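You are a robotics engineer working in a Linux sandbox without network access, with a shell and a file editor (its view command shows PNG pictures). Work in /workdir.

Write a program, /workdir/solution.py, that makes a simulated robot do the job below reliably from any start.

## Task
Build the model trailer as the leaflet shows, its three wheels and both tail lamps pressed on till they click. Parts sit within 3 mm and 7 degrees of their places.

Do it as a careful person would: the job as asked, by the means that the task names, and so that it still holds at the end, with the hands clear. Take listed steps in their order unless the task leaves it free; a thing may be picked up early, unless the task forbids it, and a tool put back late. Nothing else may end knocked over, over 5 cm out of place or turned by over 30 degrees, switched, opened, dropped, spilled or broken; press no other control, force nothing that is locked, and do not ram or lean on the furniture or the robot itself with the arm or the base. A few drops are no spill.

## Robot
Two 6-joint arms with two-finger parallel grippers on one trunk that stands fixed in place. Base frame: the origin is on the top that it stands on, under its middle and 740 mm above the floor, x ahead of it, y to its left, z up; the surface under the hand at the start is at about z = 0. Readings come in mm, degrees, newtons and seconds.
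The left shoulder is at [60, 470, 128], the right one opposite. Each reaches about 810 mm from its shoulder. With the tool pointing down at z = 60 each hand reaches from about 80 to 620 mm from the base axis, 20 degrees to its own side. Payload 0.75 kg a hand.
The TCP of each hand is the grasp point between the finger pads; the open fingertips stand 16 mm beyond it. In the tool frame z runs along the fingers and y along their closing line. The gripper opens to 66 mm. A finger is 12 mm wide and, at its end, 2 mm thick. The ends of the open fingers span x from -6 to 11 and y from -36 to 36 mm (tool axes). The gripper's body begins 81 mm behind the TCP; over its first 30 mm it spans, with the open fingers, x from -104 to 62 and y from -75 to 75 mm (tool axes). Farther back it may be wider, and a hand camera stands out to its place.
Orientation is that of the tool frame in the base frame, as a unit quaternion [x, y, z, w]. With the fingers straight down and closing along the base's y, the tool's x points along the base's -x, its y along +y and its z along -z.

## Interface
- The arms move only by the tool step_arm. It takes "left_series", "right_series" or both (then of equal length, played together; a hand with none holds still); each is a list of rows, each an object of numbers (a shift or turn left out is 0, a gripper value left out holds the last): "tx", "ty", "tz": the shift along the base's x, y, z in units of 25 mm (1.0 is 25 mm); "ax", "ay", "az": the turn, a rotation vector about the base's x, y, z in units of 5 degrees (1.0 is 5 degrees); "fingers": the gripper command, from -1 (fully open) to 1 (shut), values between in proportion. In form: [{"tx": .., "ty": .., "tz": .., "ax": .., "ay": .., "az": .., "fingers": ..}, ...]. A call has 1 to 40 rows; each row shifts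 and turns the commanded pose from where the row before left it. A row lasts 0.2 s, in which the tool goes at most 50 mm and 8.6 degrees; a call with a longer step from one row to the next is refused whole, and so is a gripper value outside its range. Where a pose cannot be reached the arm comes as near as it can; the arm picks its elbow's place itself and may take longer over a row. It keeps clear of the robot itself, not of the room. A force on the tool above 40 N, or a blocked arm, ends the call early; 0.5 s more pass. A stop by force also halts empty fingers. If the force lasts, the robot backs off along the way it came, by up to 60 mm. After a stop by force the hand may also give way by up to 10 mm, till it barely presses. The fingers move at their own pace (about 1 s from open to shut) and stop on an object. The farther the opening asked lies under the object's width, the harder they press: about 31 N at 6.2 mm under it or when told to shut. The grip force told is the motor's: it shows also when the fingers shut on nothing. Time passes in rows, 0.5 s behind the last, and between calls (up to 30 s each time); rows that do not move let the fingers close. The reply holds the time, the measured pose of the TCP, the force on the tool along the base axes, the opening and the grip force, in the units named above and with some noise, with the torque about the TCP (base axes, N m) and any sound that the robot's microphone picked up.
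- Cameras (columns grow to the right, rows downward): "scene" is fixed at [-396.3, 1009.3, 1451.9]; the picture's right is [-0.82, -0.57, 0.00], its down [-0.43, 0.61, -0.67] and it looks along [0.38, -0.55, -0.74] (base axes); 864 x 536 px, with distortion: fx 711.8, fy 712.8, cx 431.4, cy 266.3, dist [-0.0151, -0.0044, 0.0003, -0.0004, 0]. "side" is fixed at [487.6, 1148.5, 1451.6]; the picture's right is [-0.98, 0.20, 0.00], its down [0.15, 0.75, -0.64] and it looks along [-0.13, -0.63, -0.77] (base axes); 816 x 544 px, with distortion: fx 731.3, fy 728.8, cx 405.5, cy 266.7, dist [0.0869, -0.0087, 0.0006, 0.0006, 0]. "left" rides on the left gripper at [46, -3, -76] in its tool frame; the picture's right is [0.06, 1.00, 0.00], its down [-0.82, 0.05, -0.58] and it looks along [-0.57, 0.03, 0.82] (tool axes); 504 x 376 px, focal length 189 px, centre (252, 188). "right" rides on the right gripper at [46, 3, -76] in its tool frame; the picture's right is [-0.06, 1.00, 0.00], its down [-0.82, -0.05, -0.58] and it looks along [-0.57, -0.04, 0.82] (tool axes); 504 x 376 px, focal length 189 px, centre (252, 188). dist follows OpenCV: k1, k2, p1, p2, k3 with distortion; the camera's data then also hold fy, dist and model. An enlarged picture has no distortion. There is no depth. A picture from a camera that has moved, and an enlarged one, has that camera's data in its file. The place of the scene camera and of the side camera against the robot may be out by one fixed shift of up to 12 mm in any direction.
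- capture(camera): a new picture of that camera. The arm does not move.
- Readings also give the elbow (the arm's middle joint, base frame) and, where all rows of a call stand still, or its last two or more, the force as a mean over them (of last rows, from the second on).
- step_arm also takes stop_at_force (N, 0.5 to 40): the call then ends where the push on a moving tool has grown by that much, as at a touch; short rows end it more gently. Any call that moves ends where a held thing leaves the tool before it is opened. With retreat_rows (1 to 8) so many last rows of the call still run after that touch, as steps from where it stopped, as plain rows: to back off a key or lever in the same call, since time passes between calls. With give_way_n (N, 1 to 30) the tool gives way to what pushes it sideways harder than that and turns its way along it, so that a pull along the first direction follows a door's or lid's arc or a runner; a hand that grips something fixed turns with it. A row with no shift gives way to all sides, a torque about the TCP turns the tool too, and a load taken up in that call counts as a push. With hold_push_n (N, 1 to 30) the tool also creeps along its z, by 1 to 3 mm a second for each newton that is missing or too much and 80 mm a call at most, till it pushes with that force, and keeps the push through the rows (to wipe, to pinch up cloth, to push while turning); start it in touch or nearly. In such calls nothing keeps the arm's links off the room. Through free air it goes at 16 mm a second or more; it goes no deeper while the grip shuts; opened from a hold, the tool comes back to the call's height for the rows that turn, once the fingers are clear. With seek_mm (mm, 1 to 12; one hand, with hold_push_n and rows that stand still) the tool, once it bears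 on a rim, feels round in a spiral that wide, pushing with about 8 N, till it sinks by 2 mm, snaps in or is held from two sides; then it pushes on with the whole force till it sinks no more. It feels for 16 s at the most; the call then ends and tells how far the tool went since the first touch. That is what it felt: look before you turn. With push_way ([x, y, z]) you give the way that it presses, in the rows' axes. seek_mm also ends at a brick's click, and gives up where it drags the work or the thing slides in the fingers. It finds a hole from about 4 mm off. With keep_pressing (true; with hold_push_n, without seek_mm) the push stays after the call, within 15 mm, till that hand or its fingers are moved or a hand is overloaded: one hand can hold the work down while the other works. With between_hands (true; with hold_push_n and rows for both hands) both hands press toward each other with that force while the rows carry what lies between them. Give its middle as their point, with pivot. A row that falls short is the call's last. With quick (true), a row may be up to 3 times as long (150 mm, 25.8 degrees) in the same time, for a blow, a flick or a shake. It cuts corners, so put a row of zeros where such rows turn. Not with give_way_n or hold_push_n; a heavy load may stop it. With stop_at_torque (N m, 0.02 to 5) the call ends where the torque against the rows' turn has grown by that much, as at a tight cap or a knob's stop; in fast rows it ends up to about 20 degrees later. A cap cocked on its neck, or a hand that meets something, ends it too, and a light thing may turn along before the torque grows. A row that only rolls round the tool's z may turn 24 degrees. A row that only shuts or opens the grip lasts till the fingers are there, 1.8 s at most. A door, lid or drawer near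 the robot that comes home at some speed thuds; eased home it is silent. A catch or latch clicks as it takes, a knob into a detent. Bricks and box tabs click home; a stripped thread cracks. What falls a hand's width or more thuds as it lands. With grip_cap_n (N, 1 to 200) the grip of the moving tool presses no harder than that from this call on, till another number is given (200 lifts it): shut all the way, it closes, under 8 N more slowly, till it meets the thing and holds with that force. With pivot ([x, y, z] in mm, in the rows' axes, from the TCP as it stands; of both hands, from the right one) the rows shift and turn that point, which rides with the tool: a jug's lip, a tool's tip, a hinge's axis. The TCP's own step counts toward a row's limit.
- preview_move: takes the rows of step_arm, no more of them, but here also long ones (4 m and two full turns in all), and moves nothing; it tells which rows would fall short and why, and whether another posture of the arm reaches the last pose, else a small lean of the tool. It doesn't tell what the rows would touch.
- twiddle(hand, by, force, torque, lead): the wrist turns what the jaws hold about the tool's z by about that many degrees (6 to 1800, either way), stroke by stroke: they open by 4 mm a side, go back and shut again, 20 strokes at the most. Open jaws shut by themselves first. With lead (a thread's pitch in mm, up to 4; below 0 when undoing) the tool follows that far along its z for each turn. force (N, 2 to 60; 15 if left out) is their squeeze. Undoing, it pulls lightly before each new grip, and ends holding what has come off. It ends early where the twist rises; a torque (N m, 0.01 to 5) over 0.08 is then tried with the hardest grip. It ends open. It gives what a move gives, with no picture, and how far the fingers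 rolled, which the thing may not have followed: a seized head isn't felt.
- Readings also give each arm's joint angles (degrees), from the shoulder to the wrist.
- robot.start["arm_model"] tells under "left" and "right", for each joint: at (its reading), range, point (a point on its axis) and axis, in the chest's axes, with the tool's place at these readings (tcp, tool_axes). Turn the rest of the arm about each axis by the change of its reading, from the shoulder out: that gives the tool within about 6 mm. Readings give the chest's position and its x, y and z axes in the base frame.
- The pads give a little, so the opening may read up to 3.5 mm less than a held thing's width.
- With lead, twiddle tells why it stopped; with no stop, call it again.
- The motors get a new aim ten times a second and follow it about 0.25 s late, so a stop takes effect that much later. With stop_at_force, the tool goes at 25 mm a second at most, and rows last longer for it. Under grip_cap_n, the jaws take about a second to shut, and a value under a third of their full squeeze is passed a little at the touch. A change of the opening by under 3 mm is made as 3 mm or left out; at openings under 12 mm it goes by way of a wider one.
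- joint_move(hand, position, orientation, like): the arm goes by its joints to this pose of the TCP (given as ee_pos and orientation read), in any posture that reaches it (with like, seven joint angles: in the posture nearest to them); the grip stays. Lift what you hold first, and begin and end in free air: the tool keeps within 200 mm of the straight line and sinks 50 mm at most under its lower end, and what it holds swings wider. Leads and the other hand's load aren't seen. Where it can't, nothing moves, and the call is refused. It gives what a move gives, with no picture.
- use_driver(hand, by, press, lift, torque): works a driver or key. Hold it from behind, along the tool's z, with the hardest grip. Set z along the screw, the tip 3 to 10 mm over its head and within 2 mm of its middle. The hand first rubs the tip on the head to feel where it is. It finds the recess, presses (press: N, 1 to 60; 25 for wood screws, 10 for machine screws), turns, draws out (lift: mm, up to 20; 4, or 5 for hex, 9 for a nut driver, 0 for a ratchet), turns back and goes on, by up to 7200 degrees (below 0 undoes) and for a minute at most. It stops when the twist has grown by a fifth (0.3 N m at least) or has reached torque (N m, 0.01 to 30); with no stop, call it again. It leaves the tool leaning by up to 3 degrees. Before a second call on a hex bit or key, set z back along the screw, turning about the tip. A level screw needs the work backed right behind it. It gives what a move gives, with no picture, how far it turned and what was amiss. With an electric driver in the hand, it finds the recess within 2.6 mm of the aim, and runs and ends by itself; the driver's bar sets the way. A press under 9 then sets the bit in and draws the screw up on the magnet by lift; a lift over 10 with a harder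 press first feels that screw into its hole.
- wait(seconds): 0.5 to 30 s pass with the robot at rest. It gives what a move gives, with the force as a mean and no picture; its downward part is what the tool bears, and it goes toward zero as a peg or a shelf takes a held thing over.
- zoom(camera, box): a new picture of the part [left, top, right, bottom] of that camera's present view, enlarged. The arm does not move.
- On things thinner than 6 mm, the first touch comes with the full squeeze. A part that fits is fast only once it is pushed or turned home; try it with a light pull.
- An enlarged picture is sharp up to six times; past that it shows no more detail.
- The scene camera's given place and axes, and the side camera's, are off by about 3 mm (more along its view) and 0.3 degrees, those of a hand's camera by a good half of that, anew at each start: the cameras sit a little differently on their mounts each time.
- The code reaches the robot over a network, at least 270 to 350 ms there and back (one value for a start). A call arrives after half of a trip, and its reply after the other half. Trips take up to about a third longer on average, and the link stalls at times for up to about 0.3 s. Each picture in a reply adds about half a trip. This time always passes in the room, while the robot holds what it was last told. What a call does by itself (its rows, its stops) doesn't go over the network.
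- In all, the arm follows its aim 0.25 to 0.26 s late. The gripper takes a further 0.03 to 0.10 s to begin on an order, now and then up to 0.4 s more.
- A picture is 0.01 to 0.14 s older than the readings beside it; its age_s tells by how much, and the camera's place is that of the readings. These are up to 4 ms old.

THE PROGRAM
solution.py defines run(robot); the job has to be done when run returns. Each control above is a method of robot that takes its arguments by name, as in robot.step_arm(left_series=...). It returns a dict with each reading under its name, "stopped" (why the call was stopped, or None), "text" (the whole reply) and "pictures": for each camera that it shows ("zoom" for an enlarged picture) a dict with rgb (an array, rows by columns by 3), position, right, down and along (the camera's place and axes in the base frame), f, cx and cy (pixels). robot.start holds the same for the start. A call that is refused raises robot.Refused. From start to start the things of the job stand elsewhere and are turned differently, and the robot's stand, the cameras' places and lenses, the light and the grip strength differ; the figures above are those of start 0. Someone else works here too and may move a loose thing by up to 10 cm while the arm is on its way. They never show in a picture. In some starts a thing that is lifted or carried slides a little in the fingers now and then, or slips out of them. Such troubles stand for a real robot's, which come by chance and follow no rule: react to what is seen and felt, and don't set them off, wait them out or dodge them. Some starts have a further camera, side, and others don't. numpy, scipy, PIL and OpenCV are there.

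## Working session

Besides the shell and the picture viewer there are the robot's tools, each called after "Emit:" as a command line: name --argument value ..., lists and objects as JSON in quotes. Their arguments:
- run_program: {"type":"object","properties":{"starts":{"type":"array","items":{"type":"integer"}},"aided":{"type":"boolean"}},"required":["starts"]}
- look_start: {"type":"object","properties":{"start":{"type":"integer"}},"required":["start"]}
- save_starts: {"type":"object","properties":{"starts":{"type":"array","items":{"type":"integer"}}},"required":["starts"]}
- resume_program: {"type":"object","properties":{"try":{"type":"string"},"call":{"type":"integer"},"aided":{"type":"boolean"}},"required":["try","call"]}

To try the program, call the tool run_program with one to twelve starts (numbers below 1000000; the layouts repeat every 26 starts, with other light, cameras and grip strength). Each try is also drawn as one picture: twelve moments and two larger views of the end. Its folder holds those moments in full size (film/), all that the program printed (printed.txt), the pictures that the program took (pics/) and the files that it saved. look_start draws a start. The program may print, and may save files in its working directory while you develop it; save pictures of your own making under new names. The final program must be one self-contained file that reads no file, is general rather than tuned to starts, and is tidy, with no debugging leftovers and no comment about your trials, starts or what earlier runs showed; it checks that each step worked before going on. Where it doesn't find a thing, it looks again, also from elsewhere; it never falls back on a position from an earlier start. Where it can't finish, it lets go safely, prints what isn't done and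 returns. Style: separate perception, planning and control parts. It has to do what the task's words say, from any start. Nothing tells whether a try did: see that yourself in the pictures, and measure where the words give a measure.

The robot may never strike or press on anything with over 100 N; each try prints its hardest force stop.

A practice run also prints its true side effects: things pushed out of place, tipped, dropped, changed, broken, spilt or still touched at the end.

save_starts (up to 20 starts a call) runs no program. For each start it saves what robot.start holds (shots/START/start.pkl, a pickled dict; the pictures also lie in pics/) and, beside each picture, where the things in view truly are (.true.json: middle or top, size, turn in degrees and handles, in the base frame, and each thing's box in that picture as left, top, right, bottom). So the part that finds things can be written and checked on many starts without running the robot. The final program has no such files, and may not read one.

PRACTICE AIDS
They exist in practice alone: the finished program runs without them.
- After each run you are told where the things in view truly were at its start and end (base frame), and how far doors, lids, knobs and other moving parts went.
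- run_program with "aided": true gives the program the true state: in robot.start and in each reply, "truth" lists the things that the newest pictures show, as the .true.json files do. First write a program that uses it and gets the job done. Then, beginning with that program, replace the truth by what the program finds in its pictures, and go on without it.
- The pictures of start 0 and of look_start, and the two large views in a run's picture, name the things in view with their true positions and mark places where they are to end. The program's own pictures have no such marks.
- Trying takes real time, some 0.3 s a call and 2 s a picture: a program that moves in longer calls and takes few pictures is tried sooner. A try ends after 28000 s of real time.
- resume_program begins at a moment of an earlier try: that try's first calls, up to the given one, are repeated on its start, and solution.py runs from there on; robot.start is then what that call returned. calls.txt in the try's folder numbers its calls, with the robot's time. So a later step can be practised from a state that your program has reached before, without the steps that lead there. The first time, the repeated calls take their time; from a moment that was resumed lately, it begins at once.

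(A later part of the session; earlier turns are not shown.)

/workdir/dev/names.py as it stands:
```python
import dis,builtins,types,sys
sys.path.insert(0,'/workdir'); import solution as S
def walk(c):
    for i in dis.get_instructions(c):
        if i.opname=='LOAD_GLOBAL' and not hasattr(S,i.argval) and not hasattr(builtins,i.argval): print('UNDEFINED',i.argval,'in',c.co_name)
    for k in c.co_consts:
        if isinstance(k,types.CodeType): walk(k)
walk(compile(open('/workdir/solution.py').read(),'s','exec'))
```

```bash
cd /workdir && wc -l src/* dev/*.py && cat dev/mk.sh dev/o.sh && cat /tmp/x.py && cat dev/hooks.py
```

```text
   110 src/00_head.py
    51 src/05_kin.py
   155 src/10_shape.py
    92 src/12_models.py
   137 src/14_parts.py
   281 src/20_vision.py
    77 src/25_calib.py
   163 src/28_detect.py
   197 src/30_eyes.py
   160 src/40_control.py
    92 src/42_routes.py
   267 src/44_grasps.py
   360 src/50_handling.py
    94 src/60_job.py
    85 dev/dv.py
    73 dev/hooks.py
     8 dev/jl.py
    93 dev/lib0.py
    19 dev/meas.py
     8 dev/names.py
    37 dev/pm.py
    15 dev/show.py
     6 dev/sub.py
     7 dev/truth.py
    17 dev/view.py
  2604 total
#!/bin/bash
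# usage: mk.sh [experiment file]  -> solution.py with dev hooks
cd /workdir; { echo "import os; os.environ['OMP_NUM_THREADS']=os.environ['OPENBLAS_NUM_THREADS']='1'"; cat src/*.py dev/hooks.py $1; } > solution.py; python dev/names.py
#!/bin/bash
# o.sh run start [grep pattern] [width]
grep -v "joints allow\|CHECKPOINT" /workdir/runs/$(printf %03d $1)_start$2*/out.txt | grep -E "${3:-.}" | sed -E 's/ +/ /g; s/\[ /[/g; s/ \]/]/g; s/([^0-9])0\./\1./g' | cut -c1-${4:-170}
def run(robot):
  try:
    scene=Scene(Rig(robot)); calibrate_arms(scene); find_stand(scene); survey(scene,KINDS); trace('missing',{k.name:n for k,n in missing_parts(scene).items() if n}); checkpoint(scene,'surveyed')
    for seats in LEAFLET:
        ok=persist(scene,lambda n: advance(scene,seats,n),lambda: all(is_done(scene,s) for s in seats),2); trace('DONE',seats[0].name,ok); checkpoint(scene,seats[0].name)
    for arm in scene.arms: park(arm)
  except Exception: trace(_tb.format_exc())
# development hooks: appended to the sources for practice runs only
import os as _os, pickle as _pickle, time as _time, traceback as _tb
np.set_printoptions(precision=2,suppress=True,linewidth=220)
_S=dict(n=0,t=0.,pic=0,t0=_time.time(),truth={},k=0)
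def _fmt(a):
    if isinstance(a,(float,np.floating)): return f'{a:.2f}'
    return str(a)
def trace(*a,view=None,items=(),views=(),dump=None):
    tag=''
    vs=([view] if view is not None else [])+list(views)
    if vs or dump is not None:
        _os.makedirs('ov',exist_ok=True); _S['k']+=1; tag=f" [ov{_S['k']}]"
    if vs:
        ims=[]
        for v in vs:
            im=(255*(v.rgb/255.)**0.65).astype(np.uint8)
            for shape,T in items:
                o=Outline(shape,T,v.moved(v.T,[s for s in v.screens if s[0] is not shape]),[(s,U,0.) for s,U in items if U is not T])
                if len(o.places)==0: continue
                o.measure(T,4); e,t=o.match(T,1.0)
                for p,w in zip(o.origin,t): cv2.circle(im,(int(p[0]*16),int(p[1]*16)),12,(0,255,0) if w>0.5 else (255,0,0),-1,cv2.LINE_AA,4)
            ims.append(cv2.resize(im,(504,376)))
        cv2.imwrite(f"ov/{_S['k']}.jpg",np.hstack(ims)[...,::-1])
    if vs or dump is not None:
        _pickle.dump(dict(a=[_fmt(x) for x in a],views=[(v.pic,v.T,[(U,g) for s,U,g in v.screens[:6]]) for v in vs],more=[[(s.normals,s.bounds,U,g) for s,U,g in v.screens[6:]] for v in vs],poses=[T for s,T in items],dump=dump,casts=[v.cast for v in vs]),open(f"ov/{_S['k']}.pkl",'wb'))
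    open('out.txt','a').write(f"#{_S['n']} {_S['t']:.0f}s "+' '.join(_fmt(x) for x in a)+tag+'\n')
_call=Rig.call
def _logged(self,tool,**kw):
    _S['n']+=1
    try: r=_call(self,tool,**kw)
    except Trouble as e: trace('REFUSED',e); raise
    _S['t']=r.get('time',_S['t'])
    for t in r.get('truth') or []: _S['truth'].setdefault(t['name'],{})[_S['n']]=_S['truth'].get(t['name'],{}).get(_S['n'],[])+[t]
    for p in (r.get('pictures') or {}).values():
        _S['pic']+=1; _os.makedirs('raw',exist_ok=True); p['pic']=_S['pic']
        q=dict(p); q['rgb']=cv2.imencode('.png',np.asarray(p['rgb']))[1]; q['truth']=r.get('truth'); _pickle.dump(q,open(f"raw/{_S['pic']}.pkl",'wb'))
    extra=[l for l in r['text'].split('\n') if not l.startswith(('time','left_','right_','chest','taken','truth','left joints','right joints','stopped in','stops so'))]
    if (extra or r['stopped']) and tool not in('zoom','capture'): trace('TEXT',r['stopped'],' | '.join(extra)[:400])
    if 'left_ee_pos' in r:
        with open('log.pkl','ab') as f: _pickle.dump((_S['n'],tool,kw,{k:v for k,v in r.items() if k not in('pictures','truth','text')}),f)
    return r
Rig.call=_logged
_vinit=View.__init__
def _vi(self,p,*a): _vinit(self,p,*a); self.pic=p.get('pic')
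View.__init__=_vi
def snap(b,point,half=110,cam='side',name='snap'):
    v=View(b.rig.robot.start['pictures'][cam]) if cam in b.rig.robot.start.get('pictures',{}) else _S['fixed'][cam]
    c=v.project(point); h=half*v.f/norm(v.T[:3,3]-point)
    r=b.rig.call('zoom',camera=cam,box=[c[0]-1.34*h,c[1]-h,c[0]+1.34*h,c[1]+h]); trace(name,view=View(r['pictures']['zoom']))
def record(*a):
    with open('moves.pkl','ab') as f: _pickle.dump((_S['n'],)+a,f)
class _P(_pickle.Pickler):
    def persistent_id(self,o):
        if isinstance(o,Kind): return ('kind',o.name)
        if isinstance(o,Seat) and o in SEATS: return ('seat',o.name)
        if isinstance(o,type) and o.__name__ in globals() and globals()[o.__name__] is o and o.__module__==__name__: return ('class',o.__name__)
        if o is CHASSIS: return ('class','CHASSIS')
        if o is _S.get('robot'): return ('robot','')
class _U(_pickle.Unpickler):
    def persistent_load(self,p):
        if p[0]=='kind': return [k for k in globals().values() if isinstance(k,Kind) and k.name==p[1]][0]
        if p[0]=='seat': return [k for k in SEATS if k.name==p[1]][0]
        return globals()[p[1]] if p[0]=='class' else _S.get('robot')
def checkpoint(b,name):
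    rig=b.arms[0].rig; _S['robot']=rig.robot; _os.makedirs('cp',exist_ok=True)
    _S.setdefault('fixed',{c:View(p) for c,p in rig.robot.start.get('pictures',{}).items() if c in('side','scene')})
    for v in list(_S['fixed'].values())+[a.lens for a in rig.arms]: v.rgb=v.smooth=v.tones=None
    with open(f"cp/{_S['n']}.pkl",'wb') as f: _P(f).dump((b,{k:_S[k] for k in('n','t','fixed','truth')}))
    trace('CHECKPOINT',name)
def restore(robot,run,n):
    _S['robot']=robot
    b,s=_U(open(f'/workdir/runs/{run}/cp/{n}.pkl','rb')).load(); _S.update(s); return b
_NAMES={'wheel':'trailer wheel','mudguard':'trailer mudguard','tool chest':'model tool chest','jerry can':'jerry can','gas bottle':'model gas bottle','long board':'long side board','short board':'short end board','roof rack':'roof rack','tent case':'roof tent case'}
```

```bash
cd /workdir && cat src/40_control*
```

```text
# =============================================================================
# Control: moving soft arms with friction to where they should be
# =============================================================================

OPEN = 66.
SOFTNESS = np.array([0.3, 0.17, 0.15, 0.8, 0.7, 2.])
FRICTION = np.array([0.28, 0.27, 0.33, 0.15, 0.12, 0.42])
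FRICTION_PER_LOAD = 0.07
SURE_FRICTION = np.array([0.8, 0.85, 0.8, 0.5, 0.35, 0.6])
FINE = np.array([False, True, False, True, True, True])


def finger_order(gap):
    return float(np.clip(1 - 2 * gap / OPEN, -1, 1))


class Rig:
    """The link to the robot; every reply brings both arms up to date."""

    def __init__(self, robot):
        self.robot = robot
        self.left, self.right = self.arms = Arm(self, "left", 1), Arm(self, "right", -1)
        self.left.other, self.right.other = self.right, self.left
        self.clicks, self.room = 0, room_shape()
        for arm in self.arms:
            arm.relax()

    def call(self, tool, **arguments):
        try:
            reply = getattr(self.robot, tool)(**arguments)
        except self.robot.Refused as refusal:
            raise Trouble(f"{tool} was refused: {refusal}") from refusal
        if "left_ee_pos" in reply:
            for arm in self.arms:
                arm.note(reply)
        self.clicks += "click" in reply["text"].lower()
        return reply

    def step(self, rows):
        """Plays the rows of one arm, or as many of both."""
        stopped = self.call("step_arm", **{f"{arm.name}_series": [row for row, _ in rows[arm]] for arm in rows})["stopped"]
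        for arm in rows:
            arm.aim = rows[arm][-1][1]
            if stopped:
                arm.relax()
        if stopped:
            raise Trouble(f"the robot stopped: {stopped}")


class Arm:
    """One arm. q holds the joint angles as read and aim those last commanded; poses are true ones,
    as far as the calibration knows the errors of the readings."""

    def __init__(self, rig, name, side):
        self.rig, self.name, self.side = rig, name, side
        self.other = self.held = None
        self.shoulder = np.array([60., 470. * side, 128.])
        self.note(rig.robot.start)
        self.aim = self.q
        self.lens = View(rig.robot.start["pictures"][name])
        self.cast, self.outlook = self.lens.grey(), np.eye(4)
        self.calibration = Calibration(self.shoulder, inv(chain(self.shoulder, self.q)[0]) @ self.lens.given)

    def note(self, reply):
        def reading(what):
            return np.array(reply[f"{self.name}_{what}"], float)

        read = pose(Rotation.from_quat(reading("orientation")).as_matrix(), reading("ee_pos"))
        self.q = joints_for(self.shoulder, read)
        self.gap = float(reading("finger_gap"))
        self.force = reading("contact_force")

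    @property
    def tool(self):
        return self.calibration.tool(self.q)

    def joints(self, T):
        return self.calibration.joints(T)

    def command(self, q, way, force=np.zeros(3)):
        """The aim that brings the joints to q when they move this way (-1 to 1 each)."""
        weight, push = joint_loads(self.shoulder, q, force)
        band = FRICTION + FRICTION_PER_LOAD * np.abs(weight - push)
        return q + SOFTNESS * (push - weight) + way * band

    def rows(self, aims):
        """The rows of step_arm that take the aim through these joint angles, each with where it ends."""
        rows = []
        last, before = self.aim, chain(self.shoulder, self.aim)[0]
        for aim in aims:
            step = difference(before, chain(self.shoulder, aim)[0])
            count = int(max(norm(step[:3]) / 45, norm(step[3:]) / 8)) + 1
            for q in np.linspace(last, aim, count + 1)[1:]:
                after = chain(self.shoulder, q)[0]
                step = np.round(difference(before, after) / np.repeat([25, 5], 3), 6)
                rows.append((dict(zip(("tx", "ty", "tz", "ax", "ay", "az"), step.tolist())), q))
                before = after
            last = aim
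        return rows

    def play(self, aims, gap=None):
        rows = self.rows(aims)
        if gap is not None:
            rows[0][0]["fingers"] = finger_order(gap)
        for k in range(0, len(rows), 40):
            self.rig.step({self: rows[k:k + 40]})

    def follow(self, path, gap=None, rest=1):
        """Moves through a list of joint angles, and rests there for some rows."""
        ways = np.clip(np.diff([self.q] + list(path), axis=0) / 0.02, -1, 1)
        aims = [self.command(q, way) for q, way in zip(path, ways)]
        self.way = ways[-1]
        self.play(aims + aims[-1:] * rest, gap)

    def line(self, *goals, step=10.):
        """Moves the tool straight from pose to pose, by so many mm a row."""
        path = []
        for start, goal in zip((self.tool, *goals), goals):
            way = difference(start, goal)
            count = int(max(norm(way[:3]) / step, norm(way[3:]) / 6)) + 1
            shares = [min(0.5 / count, 1.5 / (norm(way) + 1e-6))] + list(np.arange(1, count + 1) / count)
            path += [self.joints(nudged(start, way * share)) for share in shares]
        self.follow(path)

    def inch(self, point, *steps):
        """Nudges a point of the tool by small steps, one after the other. The base and the elbow,
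        whose steps are coarse, are left stuck in their friction."""
        _, places, axes = chain(self.shoulder, self.q + self.calibration.errors[Calibration.JOINTS])
        slopes = np.hstack([np.cross(axes, point - places) * RAD, 0.2 * axes])[FINE].T
        band = self.command(self.q, 1) - self.command(self.q, 0)
        aims = [self.aim]
        for step in steps:
            change = np.zeros(6)
            change[FINE] = np.linalg.lstsq(slopes, step * np.repeat([1, 0.2], 3), rcond=None)[0]
            way = np.clip(self.way + change / (0.15 * band + 0.03), -1, 1) * FINE
            aims.append(aims[-1] + change + band * (way - self.way) * np.where(FINE, SURE_FRICTION, 1))
            self.way = way
        self.play(aims[1:] + aims[-1:])

    def pushing(self, goal, forces):
        """The aims that press toward a pose with each of these forces."""
        q = self.joints(goal)
        self.way = np.clip((self.joints(shift(*unit(forces[-1])) @ goal) - q) / 0.03, -1, 1)
        return [self.command(q, self.way, force) for force in forces]

    def set_aim(self, aim):
        T = chain(self.shoulder, aim)[0]
        self.rig.call("joint_move", hand=self.name, position=T[:3, 3].tolist(),
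                      orientation=Rotation.from_matrix(T[:3, :3]).as_quat().tolist())
        self.aim = aim

    def relax(self):
        """Sets the aim anew, so that the arm stays where it is and presses on nothing."""
        self.way = np.zeros(6)
        self.set_aim(self.command(self.q, self.way))

    def grip(self, gap):
        self.rig.step({self: [({"fingers": finger_order(gap)}, self.aim)]})
```

```bash
cd /workdir && cat src/50_handling* src/60_job*
```

```text
# =============================================================================
# Control: the moves of the hands
# =============================================================================

WORK_SPOT = np.array([290., 0., DECK])
# Views of the chassis (bearing, slant, distance, roll) that work all joints of an arm.
CALIBRATION_VIEWS = [(0, 42, 370, 0), (0, 25, 250, 0), (0, 15, 250, 90), (0, 5, 250, 155),
                     (35, 45, 290, 0), (0, 52, 270, 0), (-35, 45, 290, 0), (0, 15, 250, -90)]
# Views of the table (radius and azimuth from the shoulder, slant), the likeliest first.
SURVEY_VIEWS = [(190, 48, 0), (310, 35, 10), (390, 25, 36), (420, 22, 12), (400, 58, 20), (300, 0, 10),
                (320, 80, 25), (500, 30, 30), (500, 70, 30), (450, 0, 30), (200, 30, 20)]


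def go(arm, goal, gap=None, floor=115.):
    arm.follow(route(arm, goal, floor, [arm.held.points] if arm.held else []), gap)


def park(arm):
    goal = shift(300, 400 * arm.side, 220) @ DOWN
    if norm(difference(arm.tool, goal)) > 20:
        go(arm, goal)


def watch(arm, point):
    """Lets an empty hand look at a point from its own side."""
    goal = viewpoint(arm, point, 0, 52, 260, offset=8)
    if norm(difference(arm.tool, goal)) > 25:
        go(arm, goal, OPEN, 100)


def measure_fingers(arm):
    views = []
    for gap in (20., OPEN):
        arm.grip(gap)
        views.append((look(arm, apply(arm.tool, finger_points(OPEN, (0, 10)))), gap))
    return arm.calibration.fit_fingers(views)


def sight_chassis(scene, arm):
    """Fits of the chassis from the calibration views of one arm."""
    sightings = []
    loose = certainty(20, 5)
    for bearing, slant, distance, roll in CALIBRATION_VIEWS:
        middle = WORK_SPOT if scene.chassis is None else apply(scene.chassis, (-30, 0, DECK))
        goal = within_reach(arm, viewpoint(arm, middle, bearing * arm.side, slant, distance, roll * arm.side))
        if leeway(arm.shoulder, arm.joints(goal)) < 0 or elbow_room(arm, goal) < 25:
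            continue
        go(arm, goal, OPEN)
        if scene.chassis is None:
            view = look(arm, middle + grid(220, 110))
            fit = search_chassis(scene.trailer, view, middle, 160, range(0, 360, 4), loose)
        else:
            view = look(arm, scene.chassis_points(), 5)
            fit = fit_shape(scene.trailer, scene.chassis, [view], loose, 6)
            if fit.support < 0.75:
                centre = apply(scene.chassis, CHASSIS_MIDDLE)
                fit = search_chassis(scene.trailer, view, centre, 130, yaw_of(scene.chassis) + np.arange(-60, 61, 3), loose)
        fit = fit_shape(scene.trailer, fit.T, [view], loose, 1.5)
        trace("sight", arm.name, fit.support, fit.count, view=view, items=[(scene.trailer, fit.T)])
        if fit.support > 0.72 and fit.count > 100:
            sightings.append((arm.calibration, view, fit))
            scene.chassis = calibrate(sightings, level(fit.T))[0]
    if sightings:
        arm.cast = complex(np.mean([view.grey() for _, view, _ in sightings]))
    return sightings


def calibrate_arms(scene):
    for _ in range(3):
        sightings = []
        for arm in scene.arms:
            park(arm.other)
            park(arm)
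            ok = measure_fingers(arm)
            trace("fingers", ok, arm.calibration.camera_shift)
            sightings += sight_chassis(scene, arm)
        scene.chassis, misfits = calibrate(sightings, scene.chassis)
        trace("calibrated", misfits.round(), scene.chassis[:2, 3], yaw_of(scene.chassis))
        if misfits.max() < 8:
            return


def find_stand(scene):
    arm = scene.rig.right
    park(arm.other)
    go(arm, viewpoint(arm, (500, -10, 0), 0, 42, 340, offset=15), OPEN)
    scene.rig.room = room_shape(stand_foot(look(arm, lattice((430, 620), (-110, 90), (0,)))) - 5)


def survey(scene, kinds):
    """Looks over the table with both hands, first where parts were lost, till none of these kinds is missing."""
    views = [(arm, place * (1, 1, 0), slant) for place in scene.last_places[::-1] for slant in (5, 35)
             for arm in sorted(scene.arms, key=lambda a: norm(a.shoulder - place))]
    views += [(arm, apply(shift(*arm.shoulder[:2]) @ rot_z(-azimuth * arm.side), radius * X), slant)
              for radius, azimuth, slant in SURVEY_VIEWS for arm in scene.arms[::-1]]
    for arm, target, slant in views:
        if not any(missing_parts(scene)[kind] for kind in kinds):
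            scene.last_places = []
            return
        if norm(arm.other.tool[:2, 3] - target[:2]) < 350:
            park(arm.other)
        goal = vantage(arm, target, slant, 330)
        if goal is not None:
            go(arm, goal, OPEN)
            around = apply(pose(goal[:3, :3], target), lattice((-110, 110), (-200, 200), (0,)))
            scene.spot(arm, around, missing_parts(scene))


def bring_chassis(scene):
    """Lifts the chassis a little and sets it down in its working pose."""
    for _ in range(4):
        off = difference(scene.chassis, WORK_POSE)
        if norm(off[:2]) < 10 and abs(off[5]) < 5:
            return
        found = plan_chassis_move(scene, WORK_POSE)
        if not found:
            return
        arm, grasp, poses = found
        trace("bring", arm.name, grasp.width, grasp.T[:3, 2], len(poses), poses[-1][:3, 3], yaw_of(poses[-1]))
        park(arm.other)
        planned = scene.chassis
        go(arm, planned @ grasp.T @ shift(z=-60), OPEN)
        arm.set_aim(arm.aim)
        seen = scene.track_chassis(arm)
        if norm(difference(planned, scene.chassis)) > 8:
            continue
        arm.grip(pick_opening(grasp))
        arm.line(seen @ grasp.T @ shift(z=-15))
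        arm.line(shift(z=-1) @ seen @ grasp.T, step=4)
        arm.grip(0)
        trace("gripped chassis", arm.gap, difference(seen @ grasp.T, arm.tool))
        if abs(arm.gap - grasp.width + 1) < 3:
            hold = inv(scene.chassis) @ arm.tool
            arm.line(poses[0] @ hold, step=3)
            arm.follow([arm.joints(T @ hold) for T in poses[1:]])
            trace("carried", arm.gap, arm.force)
            arm.line(level(poses[-1], -1) @ hold, step=2)
            scene.chassis = level(poses[-1])
        arm.grip(pick_opening(grasp))
        arm.line(arm.tool @ shift(z=-60))
        arm.grip(OPEN)
        scene.track_chassis(arm)


def pick(scene, plan):
    part, arm, grasp = plan.part, plan.arm, plan.grasp
    part.T = plan.source
    go(arm, part.T @ grasp.T @ shift(z=-40), OPEN)
    arm.set_aim(arm.aim)
    scene.refit(arm, part)
    if norm(difference(plan.source @ grasp.T, part.T @ grasp.T)) > 15:
        raise Trouble(f"the {part.kind.name} lies otherwise than it seemed")
    arm.grip(pick_opening(grasp))
    arm.line(part.T @ grasp.T @ shift(z=-22), part.T @ grasp.T, step=5)
    before = arm.tool
    arm.grip(0)
    trace("gripped", arm.gap, grasp.width, "miss", difference(before, part.T @ grasp.T), "moved", difference(before, arm.tool))
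    if not -4 < arm.gap - grasp.width < 1.5:
        raise Trouble(f"the grip missed the {part.kind.name}")
    arm.held = Part(part.kind, grasp.centred(inv(arm.tool) @ part.T), grasp)
    scene.loose.remove(part)
    arm.line(shift(z=25) @ arm.tool, step=5)


def seat_pose(arm, seat, chassis, out):
    """The tool's pose at which its part is so far out of its seat."""
    return chassis @ seat.nearest(inv(chassis) @ arm.tool @ arm.held.T) @ shift(z=out) @ inv(arm.held.T)


def seat_offset(arm, seat, chassis):
    return seat.offset(inv(chassis) @ arm.tool @ arm.held.T)


def nose_of(arm):
    """The pose of the held part's leading end."""
    return arm.tool @ arm.held.T @ shift(z=arm.held.kind.points[:, 2].min())


def line_up(scene, arm, seat):
    """Brings the held part over the mouth of its seat; gives the chassis and what is still amiss."""
    for count in range(4):
        chassis = scene.gauge(arm, seat)
        axis, nose = (chassis @ seat.T)[:3, 2], nose_of(arm)
        miss = difference(nose, seat_pose(arm, seat, chassis, seat.depth) @ inv(arm.tool) @ nose)
        gap = -miss[:3] @ axis
        error = norm(miss[:3] + gap * axis) + abs(miss[3:] @ axis) * RAD * seat.kind.radius
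        trace("align", miss, "gap", gap, "error", error)
        if error < 0.6 + 0.15 * count or count == 3:
            return chassis, miss
        miss[:3] += np.clip(gap, 1, 4) * axis
        arm.inch(nose[:3, 3], 0.85 * miss)


def wiggle(axes, travel, width, twist, rows=24):
    """Steps along the -z of these axes that circle ever wider, and at last close in again."""
    share = np.linspace(0, 1, rows + 1)
    size, phase = np.interp(share, (0, 0.1, 0.8, 1), (0, 0.5, 1, 0)), np.arange(rows + 1) * 2 * np.pi / 5
    path = np.stack([width * size * np.cos(phase), width * size * np.sin(phase), -travel * share,
                     0 * size, 0 * size, twist * size * np.sin(0.7 * phase)], 1)
    return np.diff(path, axis=0) @ np.kron(np.eye(2), axes[:3, :3].T)


def enter(scene, arm, seat):
    """Lines the held part up with the mouth of its seat and wiggles it in a little way."""
    chassis = scene.gauge(arm, seat)
    arm.line(*(seat_pose(arm, seat, chassis, seat.depth + out) for out in (7, 2.5)), step=3)
    for attempt in range(6):
        chassis, miss = line_up(scene, arm, seat)
        width = 1.2 + 0.3 * attempt + 0.4 * seat.sideways
        twist = 0 if seat.kind.round else min(2, 0.6 * width / seat.kind.radius / RAD)
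        arm.inch(nose_of(arm)[:3, 3], miss / 2, miss / 2, *wiggle(chassis @ seat.T, min(seat.depth, 7), width, twist))
        chassis = scene.gauge(arm, seat)
        sunk = seat.depth - seat_offset(arm, seat, chassis)[2]
        trace("ENTER", seat.name, attempt, "sunk", sunk, scene.note[2])
        if sunk > 3:
            return chassis
        arm.set_aim(arm.aim)
        arm.inch(nose_of(arm)[:3, 3], *-wiggle(chassis @ seat.T, 7, 0, 0, 3))
    raise Trouble(f"the {seat.name} would not go in")


def slide_home(scene, arm, seat, chassis):
    down = -(chassis @ seat.T)[:3, 2]
    for force in (10, 18, 26) if seat.clicks else (2, 5):
        clicks = arm.rig.clicks
        goal = seat_pose(arm, seat, chassis, 0)
        if force in (2, 10):
            arm.line(goal, step=3)
        arm.play(arm.pushing(goal, np.outer((0.5, 0.7, 0.85, 1, 1), force * down)))
        trace("push", force, arm.force, arm.gap)
        chassis = scene.gauge(arm, seat)
        if arm.rig.clicks > clicks if seat.clicks else seat_offset(arm, seat, chassis)[2] < 0.8:
            break
    arm.relax()
    return chassis


def let_go(arm):
    """Opens the fingers a little, draws them off and opens them wide."""
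    gap = drop_opening(arm.held.grasp) if arm.held else arm.gap + 5
    arm.held = None
    arm.grip(gap)
    arm.line(within_reach(arm, arm.tool @ shift(z=-42)), step=5)
    arm.grip(OPEN)


def set_down(scene, arm, target):
    """Sets the held part on the table at this pose."""
    goal = target @ inv(arm.held.T)
    park(arm.other)
    go(arm, shift(z=25) @ goal)
    arm.line(shift(z=-1.5) @ goal, step=3)
    scene.loose.append(Part(arm.held.kind, target))
    let_go(arm)


def hover(scene, arm, seat):
    """Carries the held part to above its seat, even if the chassis is moved meanwhile."""
    held = arm.held
    for _ in range(3):
        planned = scene.chassis
        score, target = way_to_put(scene, arm, held, held.grasp, seat.target(planned), seat.depth)
        if score <= 0:
            break
        mouth = target @ shift(z=seat.depth + 7 - seat.short)
        lift = np.clip(TRAILER_TOP + 7 - apply(mouth, held.kind.points)[:, 2].min(), 10, 55)
        watch(arm.other, target[:3, 3] + 15 * Z)
        go(arm, within_reach(arm, shift(z=lift) @ mouth @ inv(held.T)))
        arm.set_aim(arm.aim)
        arm.outlook, arm.other.outlook = np.eye(4), scene.track_chassis(arm.other) @ inv(scene.chassis)
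        if norm(difference(planned, scene.chassis)) < 8:
            return
    raise Trouble(f"the hand cannot bring the {seat.name} to its place")


def put_on(scene, arm, seat):
    hover(scene, arm, seat)
    clicks = arm.rig.clicks
    chassis = enter(scene, arm, seat)
    if seat.sideways:
        arm.inch(nose_of(arm)[:3, 3], *wiggle(chassis @ seat.T, seat_offset(arm, seat, chassis)[2] - 2, 0.5, 0, 8))
    else:
        chassis = slide_home(scene, arm, seat, chassis)
    scene.mount(seat, inv(chassis) @ arm.tool @ arm.held.T)
    if arm.rig.clicks > clicks:
        scene.clicked.add(seat)
    let_go(arm)
    scene.inspect(arm, seat)


def press_down(scene, seat):
    """Presses on the top of a part with shut fingertips."""
    top = scene.mounted[seat] @ shift(z=seat.kind.points[:, 2].max())
    ways = [(ease(arm, T, 6, scene.obstacles(T[:3, 3]), 0, []), arm, inv(scene.chassis) @ T)
            for arm in scene.arms for yaw in range(0, 360, 90)
            for T in [scene.chassis @ shift(*top[:3, 3]) @ rot_z(yaw) @ DOWN @ shift(-PINCH[0], 0, -TIP - 5)]]
    _, arm, above = max(ways, key=lambda way: way[0])
    watch(arm.other, apply(scene.chassis, top[:3, 3]))
    go(arm, shift(z=40) @ scene.chassis @ above, OPEN)
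    arm.set_aim(arm.aim)
    planned, chassis = scene.chassis, scene.track_chassis(arm)
    if norm(difference(planned, chassis)) > 15:
        raise Trouble("the chassis was moved")
    arm.grip(30 if seat.kind is WHEEL else 4)
    arm.line(shift(z=10) @ chassis @ above, chassis @ above, step=5)
    clicks = arm.rig.clicks
    for force in (12, 20, 28):
        arm.play(arm.pushing(shift(z=-6) @ chassis @ above, np.outer((0.3, 0.5, 0.7, 0.85, 1, 1), -force * Z)))
        trace("press", force, arm.force, difference(chassis @ above, arm.tool), view=look(arm.other, apply(arm.tool, PINCH), 30))
        if arm.rig.clicks > clicks:
            scene.clicked.add(seat)
            break
    arm.relax()
    arm.line(shift(z=40) @ chassis @ above, step=5)
    arm.grip(OPEN)
    scene.inspect(arm, seat)
    if seat not in scene.clicked:
        raise Trouble(f"the {seat.name} did not click")


def thumb_pose(point, way, slant):
    """The tool pose whose fingertips touch a point, leaning so far toward a level way."""
    return shift(*point) @ rot_z(np.arctan2(way[1], way[0]) / RAD) @ rot_y(-slant) @ DOWN @ shift(2, 0, -TIP)


def press_wheels(scene):
    """Presses the two side wheels on between the hands."""
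    rig = scene.arms[0].rig
    seats, goals, ways = {}, {}, {}
    for arm in scene.arms:
        seat = seats[arm] = max(LEAFLET[0], key=lambda s: (scene.chassis @ s.T)[1, 3] * arm.side)
        wheel = scene.chassis @ scene.mounted[seat]
        ways[arm] = -(scene.chassis @ seat.T)[:3, 2]
        go(arm, thumb_pose(apply(wheel, 25 * Z), ways[arm], 32), 34)
        arm.set_aim(arm.aim)
    for arm in scene.arms:
        goals[arm] = thumb_pose(apply(scene.locate(arm, seats[arm]), 10 * Z), ways[arm], 32)
        arm.line(shift(*-2 * ways[arm]) @ goals[arm], step=3)
    checkpoint(scene, "at hubs")
    last = 0
    for force in (6, 12, 18, 24, 30):
        rig.step({arm: arm.rows(arm.pushing(goals[arm], np.outer(np.linspace(last, force, 6)[1:], ways[arm] - 0.06 * Z)))
                  for arm in scene.arms})
        last = force
        trace("squeeze", force, *[x for arm in scene.arms for x in (arm.force, difference(goals[arm], arm.tool)[:3])], rig.clicks,
              views=[look(a, apply(a.tool, PINCH), 50) for a in scene.arms])
        if rig.clicks >= 2:
            break
    rig.step({arm: arm.rows(arm.pushing(goals[arm], np.outer(np.linspace(last, -3, 6)[1:], ways[arm]))) for arm in scene.arms})
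    for arm in scene.arms:
        arm.line(shift(*-25 * ways[arm]) @ goals[arm], step=5)
    for arm in scene.arms:
        watch(arm, apply(scene.chassis, DECK * Z))
    for arm in scene.arms:
        arm.outlook = scene.track_chassis(arm) @ inv(scene.chassis)
    for arm in scene.arms:
        scene.inspect(arm, seats[arm])
        scene.clicked.add(seats[arm])


# =============================================================================
# The job
# =============================================================================

def fit_part(scene, seats):
    """Takes a loose part to one of these seats, or else moves one so that this can be done."""
    def supplied():
        return [seat for seat in seats if any(part.kind is seat.kind for part in scene.loose)]

    off = difference(scene.chassis, WORK_POSE)
    if norm(off[:2]) > 30 or abs(off[5]) > 12:
        bring_chassis(scene)
    if not supplied():
        survey(scene, [seats[0].kind])
    if not supplied():
        raise Trouble(f"no {seats[0].kind.name} was found")
    plan, seat = plan_move(scene, supplied())
    trace("=== plan", plan.part.kind.name, seat and seat.name, plan.arm.name, plan.score, plan.grasp.width, plan.grasp.T[:3, 2], plan.arm.joints(plan.target @ plan.grasp.T).round())
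    if seat and plan.part.middle[1] * plan.arm.side > 150:
        watch(plan.arm.other, plan.target[:3, 3] + 15 * Z)
    else:
        park(plan.arm.other)
    pick(scene, plan)
    if seat:
        put_on(scene, plan.arm, seat)
    else:
        set_down(scene, plan.arm, plan.target)


def recover(scene):
    """Brings the hands clear after a step went wrong, and finds the chassis again."""
    for arm in scene.arms:
        arm.relax()
        if arm.held and arm.gap < arm.held.grasp.width / 3:
            scene.last_places.append(arm.tool[:3, 3])
            arm.held = None
        if not arm.held and arm.tool[2, 3] < 130:
            let_go(arm)
    for arm in sorted(scene.arms, key=lambda a: bool(a.held)):
        park(arm)
    arm = min(scene.arms, key=lambda a: bool(a.held))
    go(arm, viewpoint(arm, apply(scene.chassis, CHASSIS_MIDDLE), 0, 35, 330), OPEN)
    scene.track_chassis(arm)


def put_away(scene, arm):
    """Sets down what a hand holds, the right way up if it can."""
    ways = [way_to_put(scene, arm, arm.held, arm.held.grasp, T) for T in resting_poses(scene, arm, arm.held)]
    set_down(scene, arm, max(ways, key=lambda way: way[0])[1])


def advance(scene, seats, failures):
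    """Does the next thing that this step of the leaflet needs."""
    empty = [seat for seat in seats if seat not in scene.mounted]
    askew = [seat for seat in seats if seat in scene.mounted and not seat.holds(scene.mounted[seat], 7 * seat.sideways)]
    holder = next((arm for arm in scene.arms if arm.held), None)
    if holder:
        suitable = [seat for seat in empty if seat.kind is holder.held.kind]
        if suitable and failures % 2:
            put_on(scene, holder, suitable[0])
        else:
            put_away(scene, holder)
    elif askew:
        scene.loose.append(Part(askew[0].kind, scene.chassis @ scene.mounted[askew[0]]))
        scene.mount(askew[0], None)
    elif empty:
        fit_part(scene, empty)
    elif seats[0].sideways:
        press_wheels(scene)
    else:
        press_down(scene, next(seat for seat in seats if not is_done(scene, seat)))


def is_done(scene, seat):
    return seat in scene.mounted and seat.holds(scene.mounted[seat]) and (seat in scene.clicked or not seat.clicks)


def persist(scene, step, done, limit=5):
    """Repeats a step, which is told how often it has failed, till it is done."""
    failures, shaken = 0, False
    for _ in range(3 * limit):
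        try:
            if shaken:
                recover(scene)
            shaken = False
            if done() or failures >= limit:
                break
            step(failures)
        except Trouble as trouble:
            trace("TROUBLE", trouble)
            failures, shaken = failures + 1, True
    return done()
```

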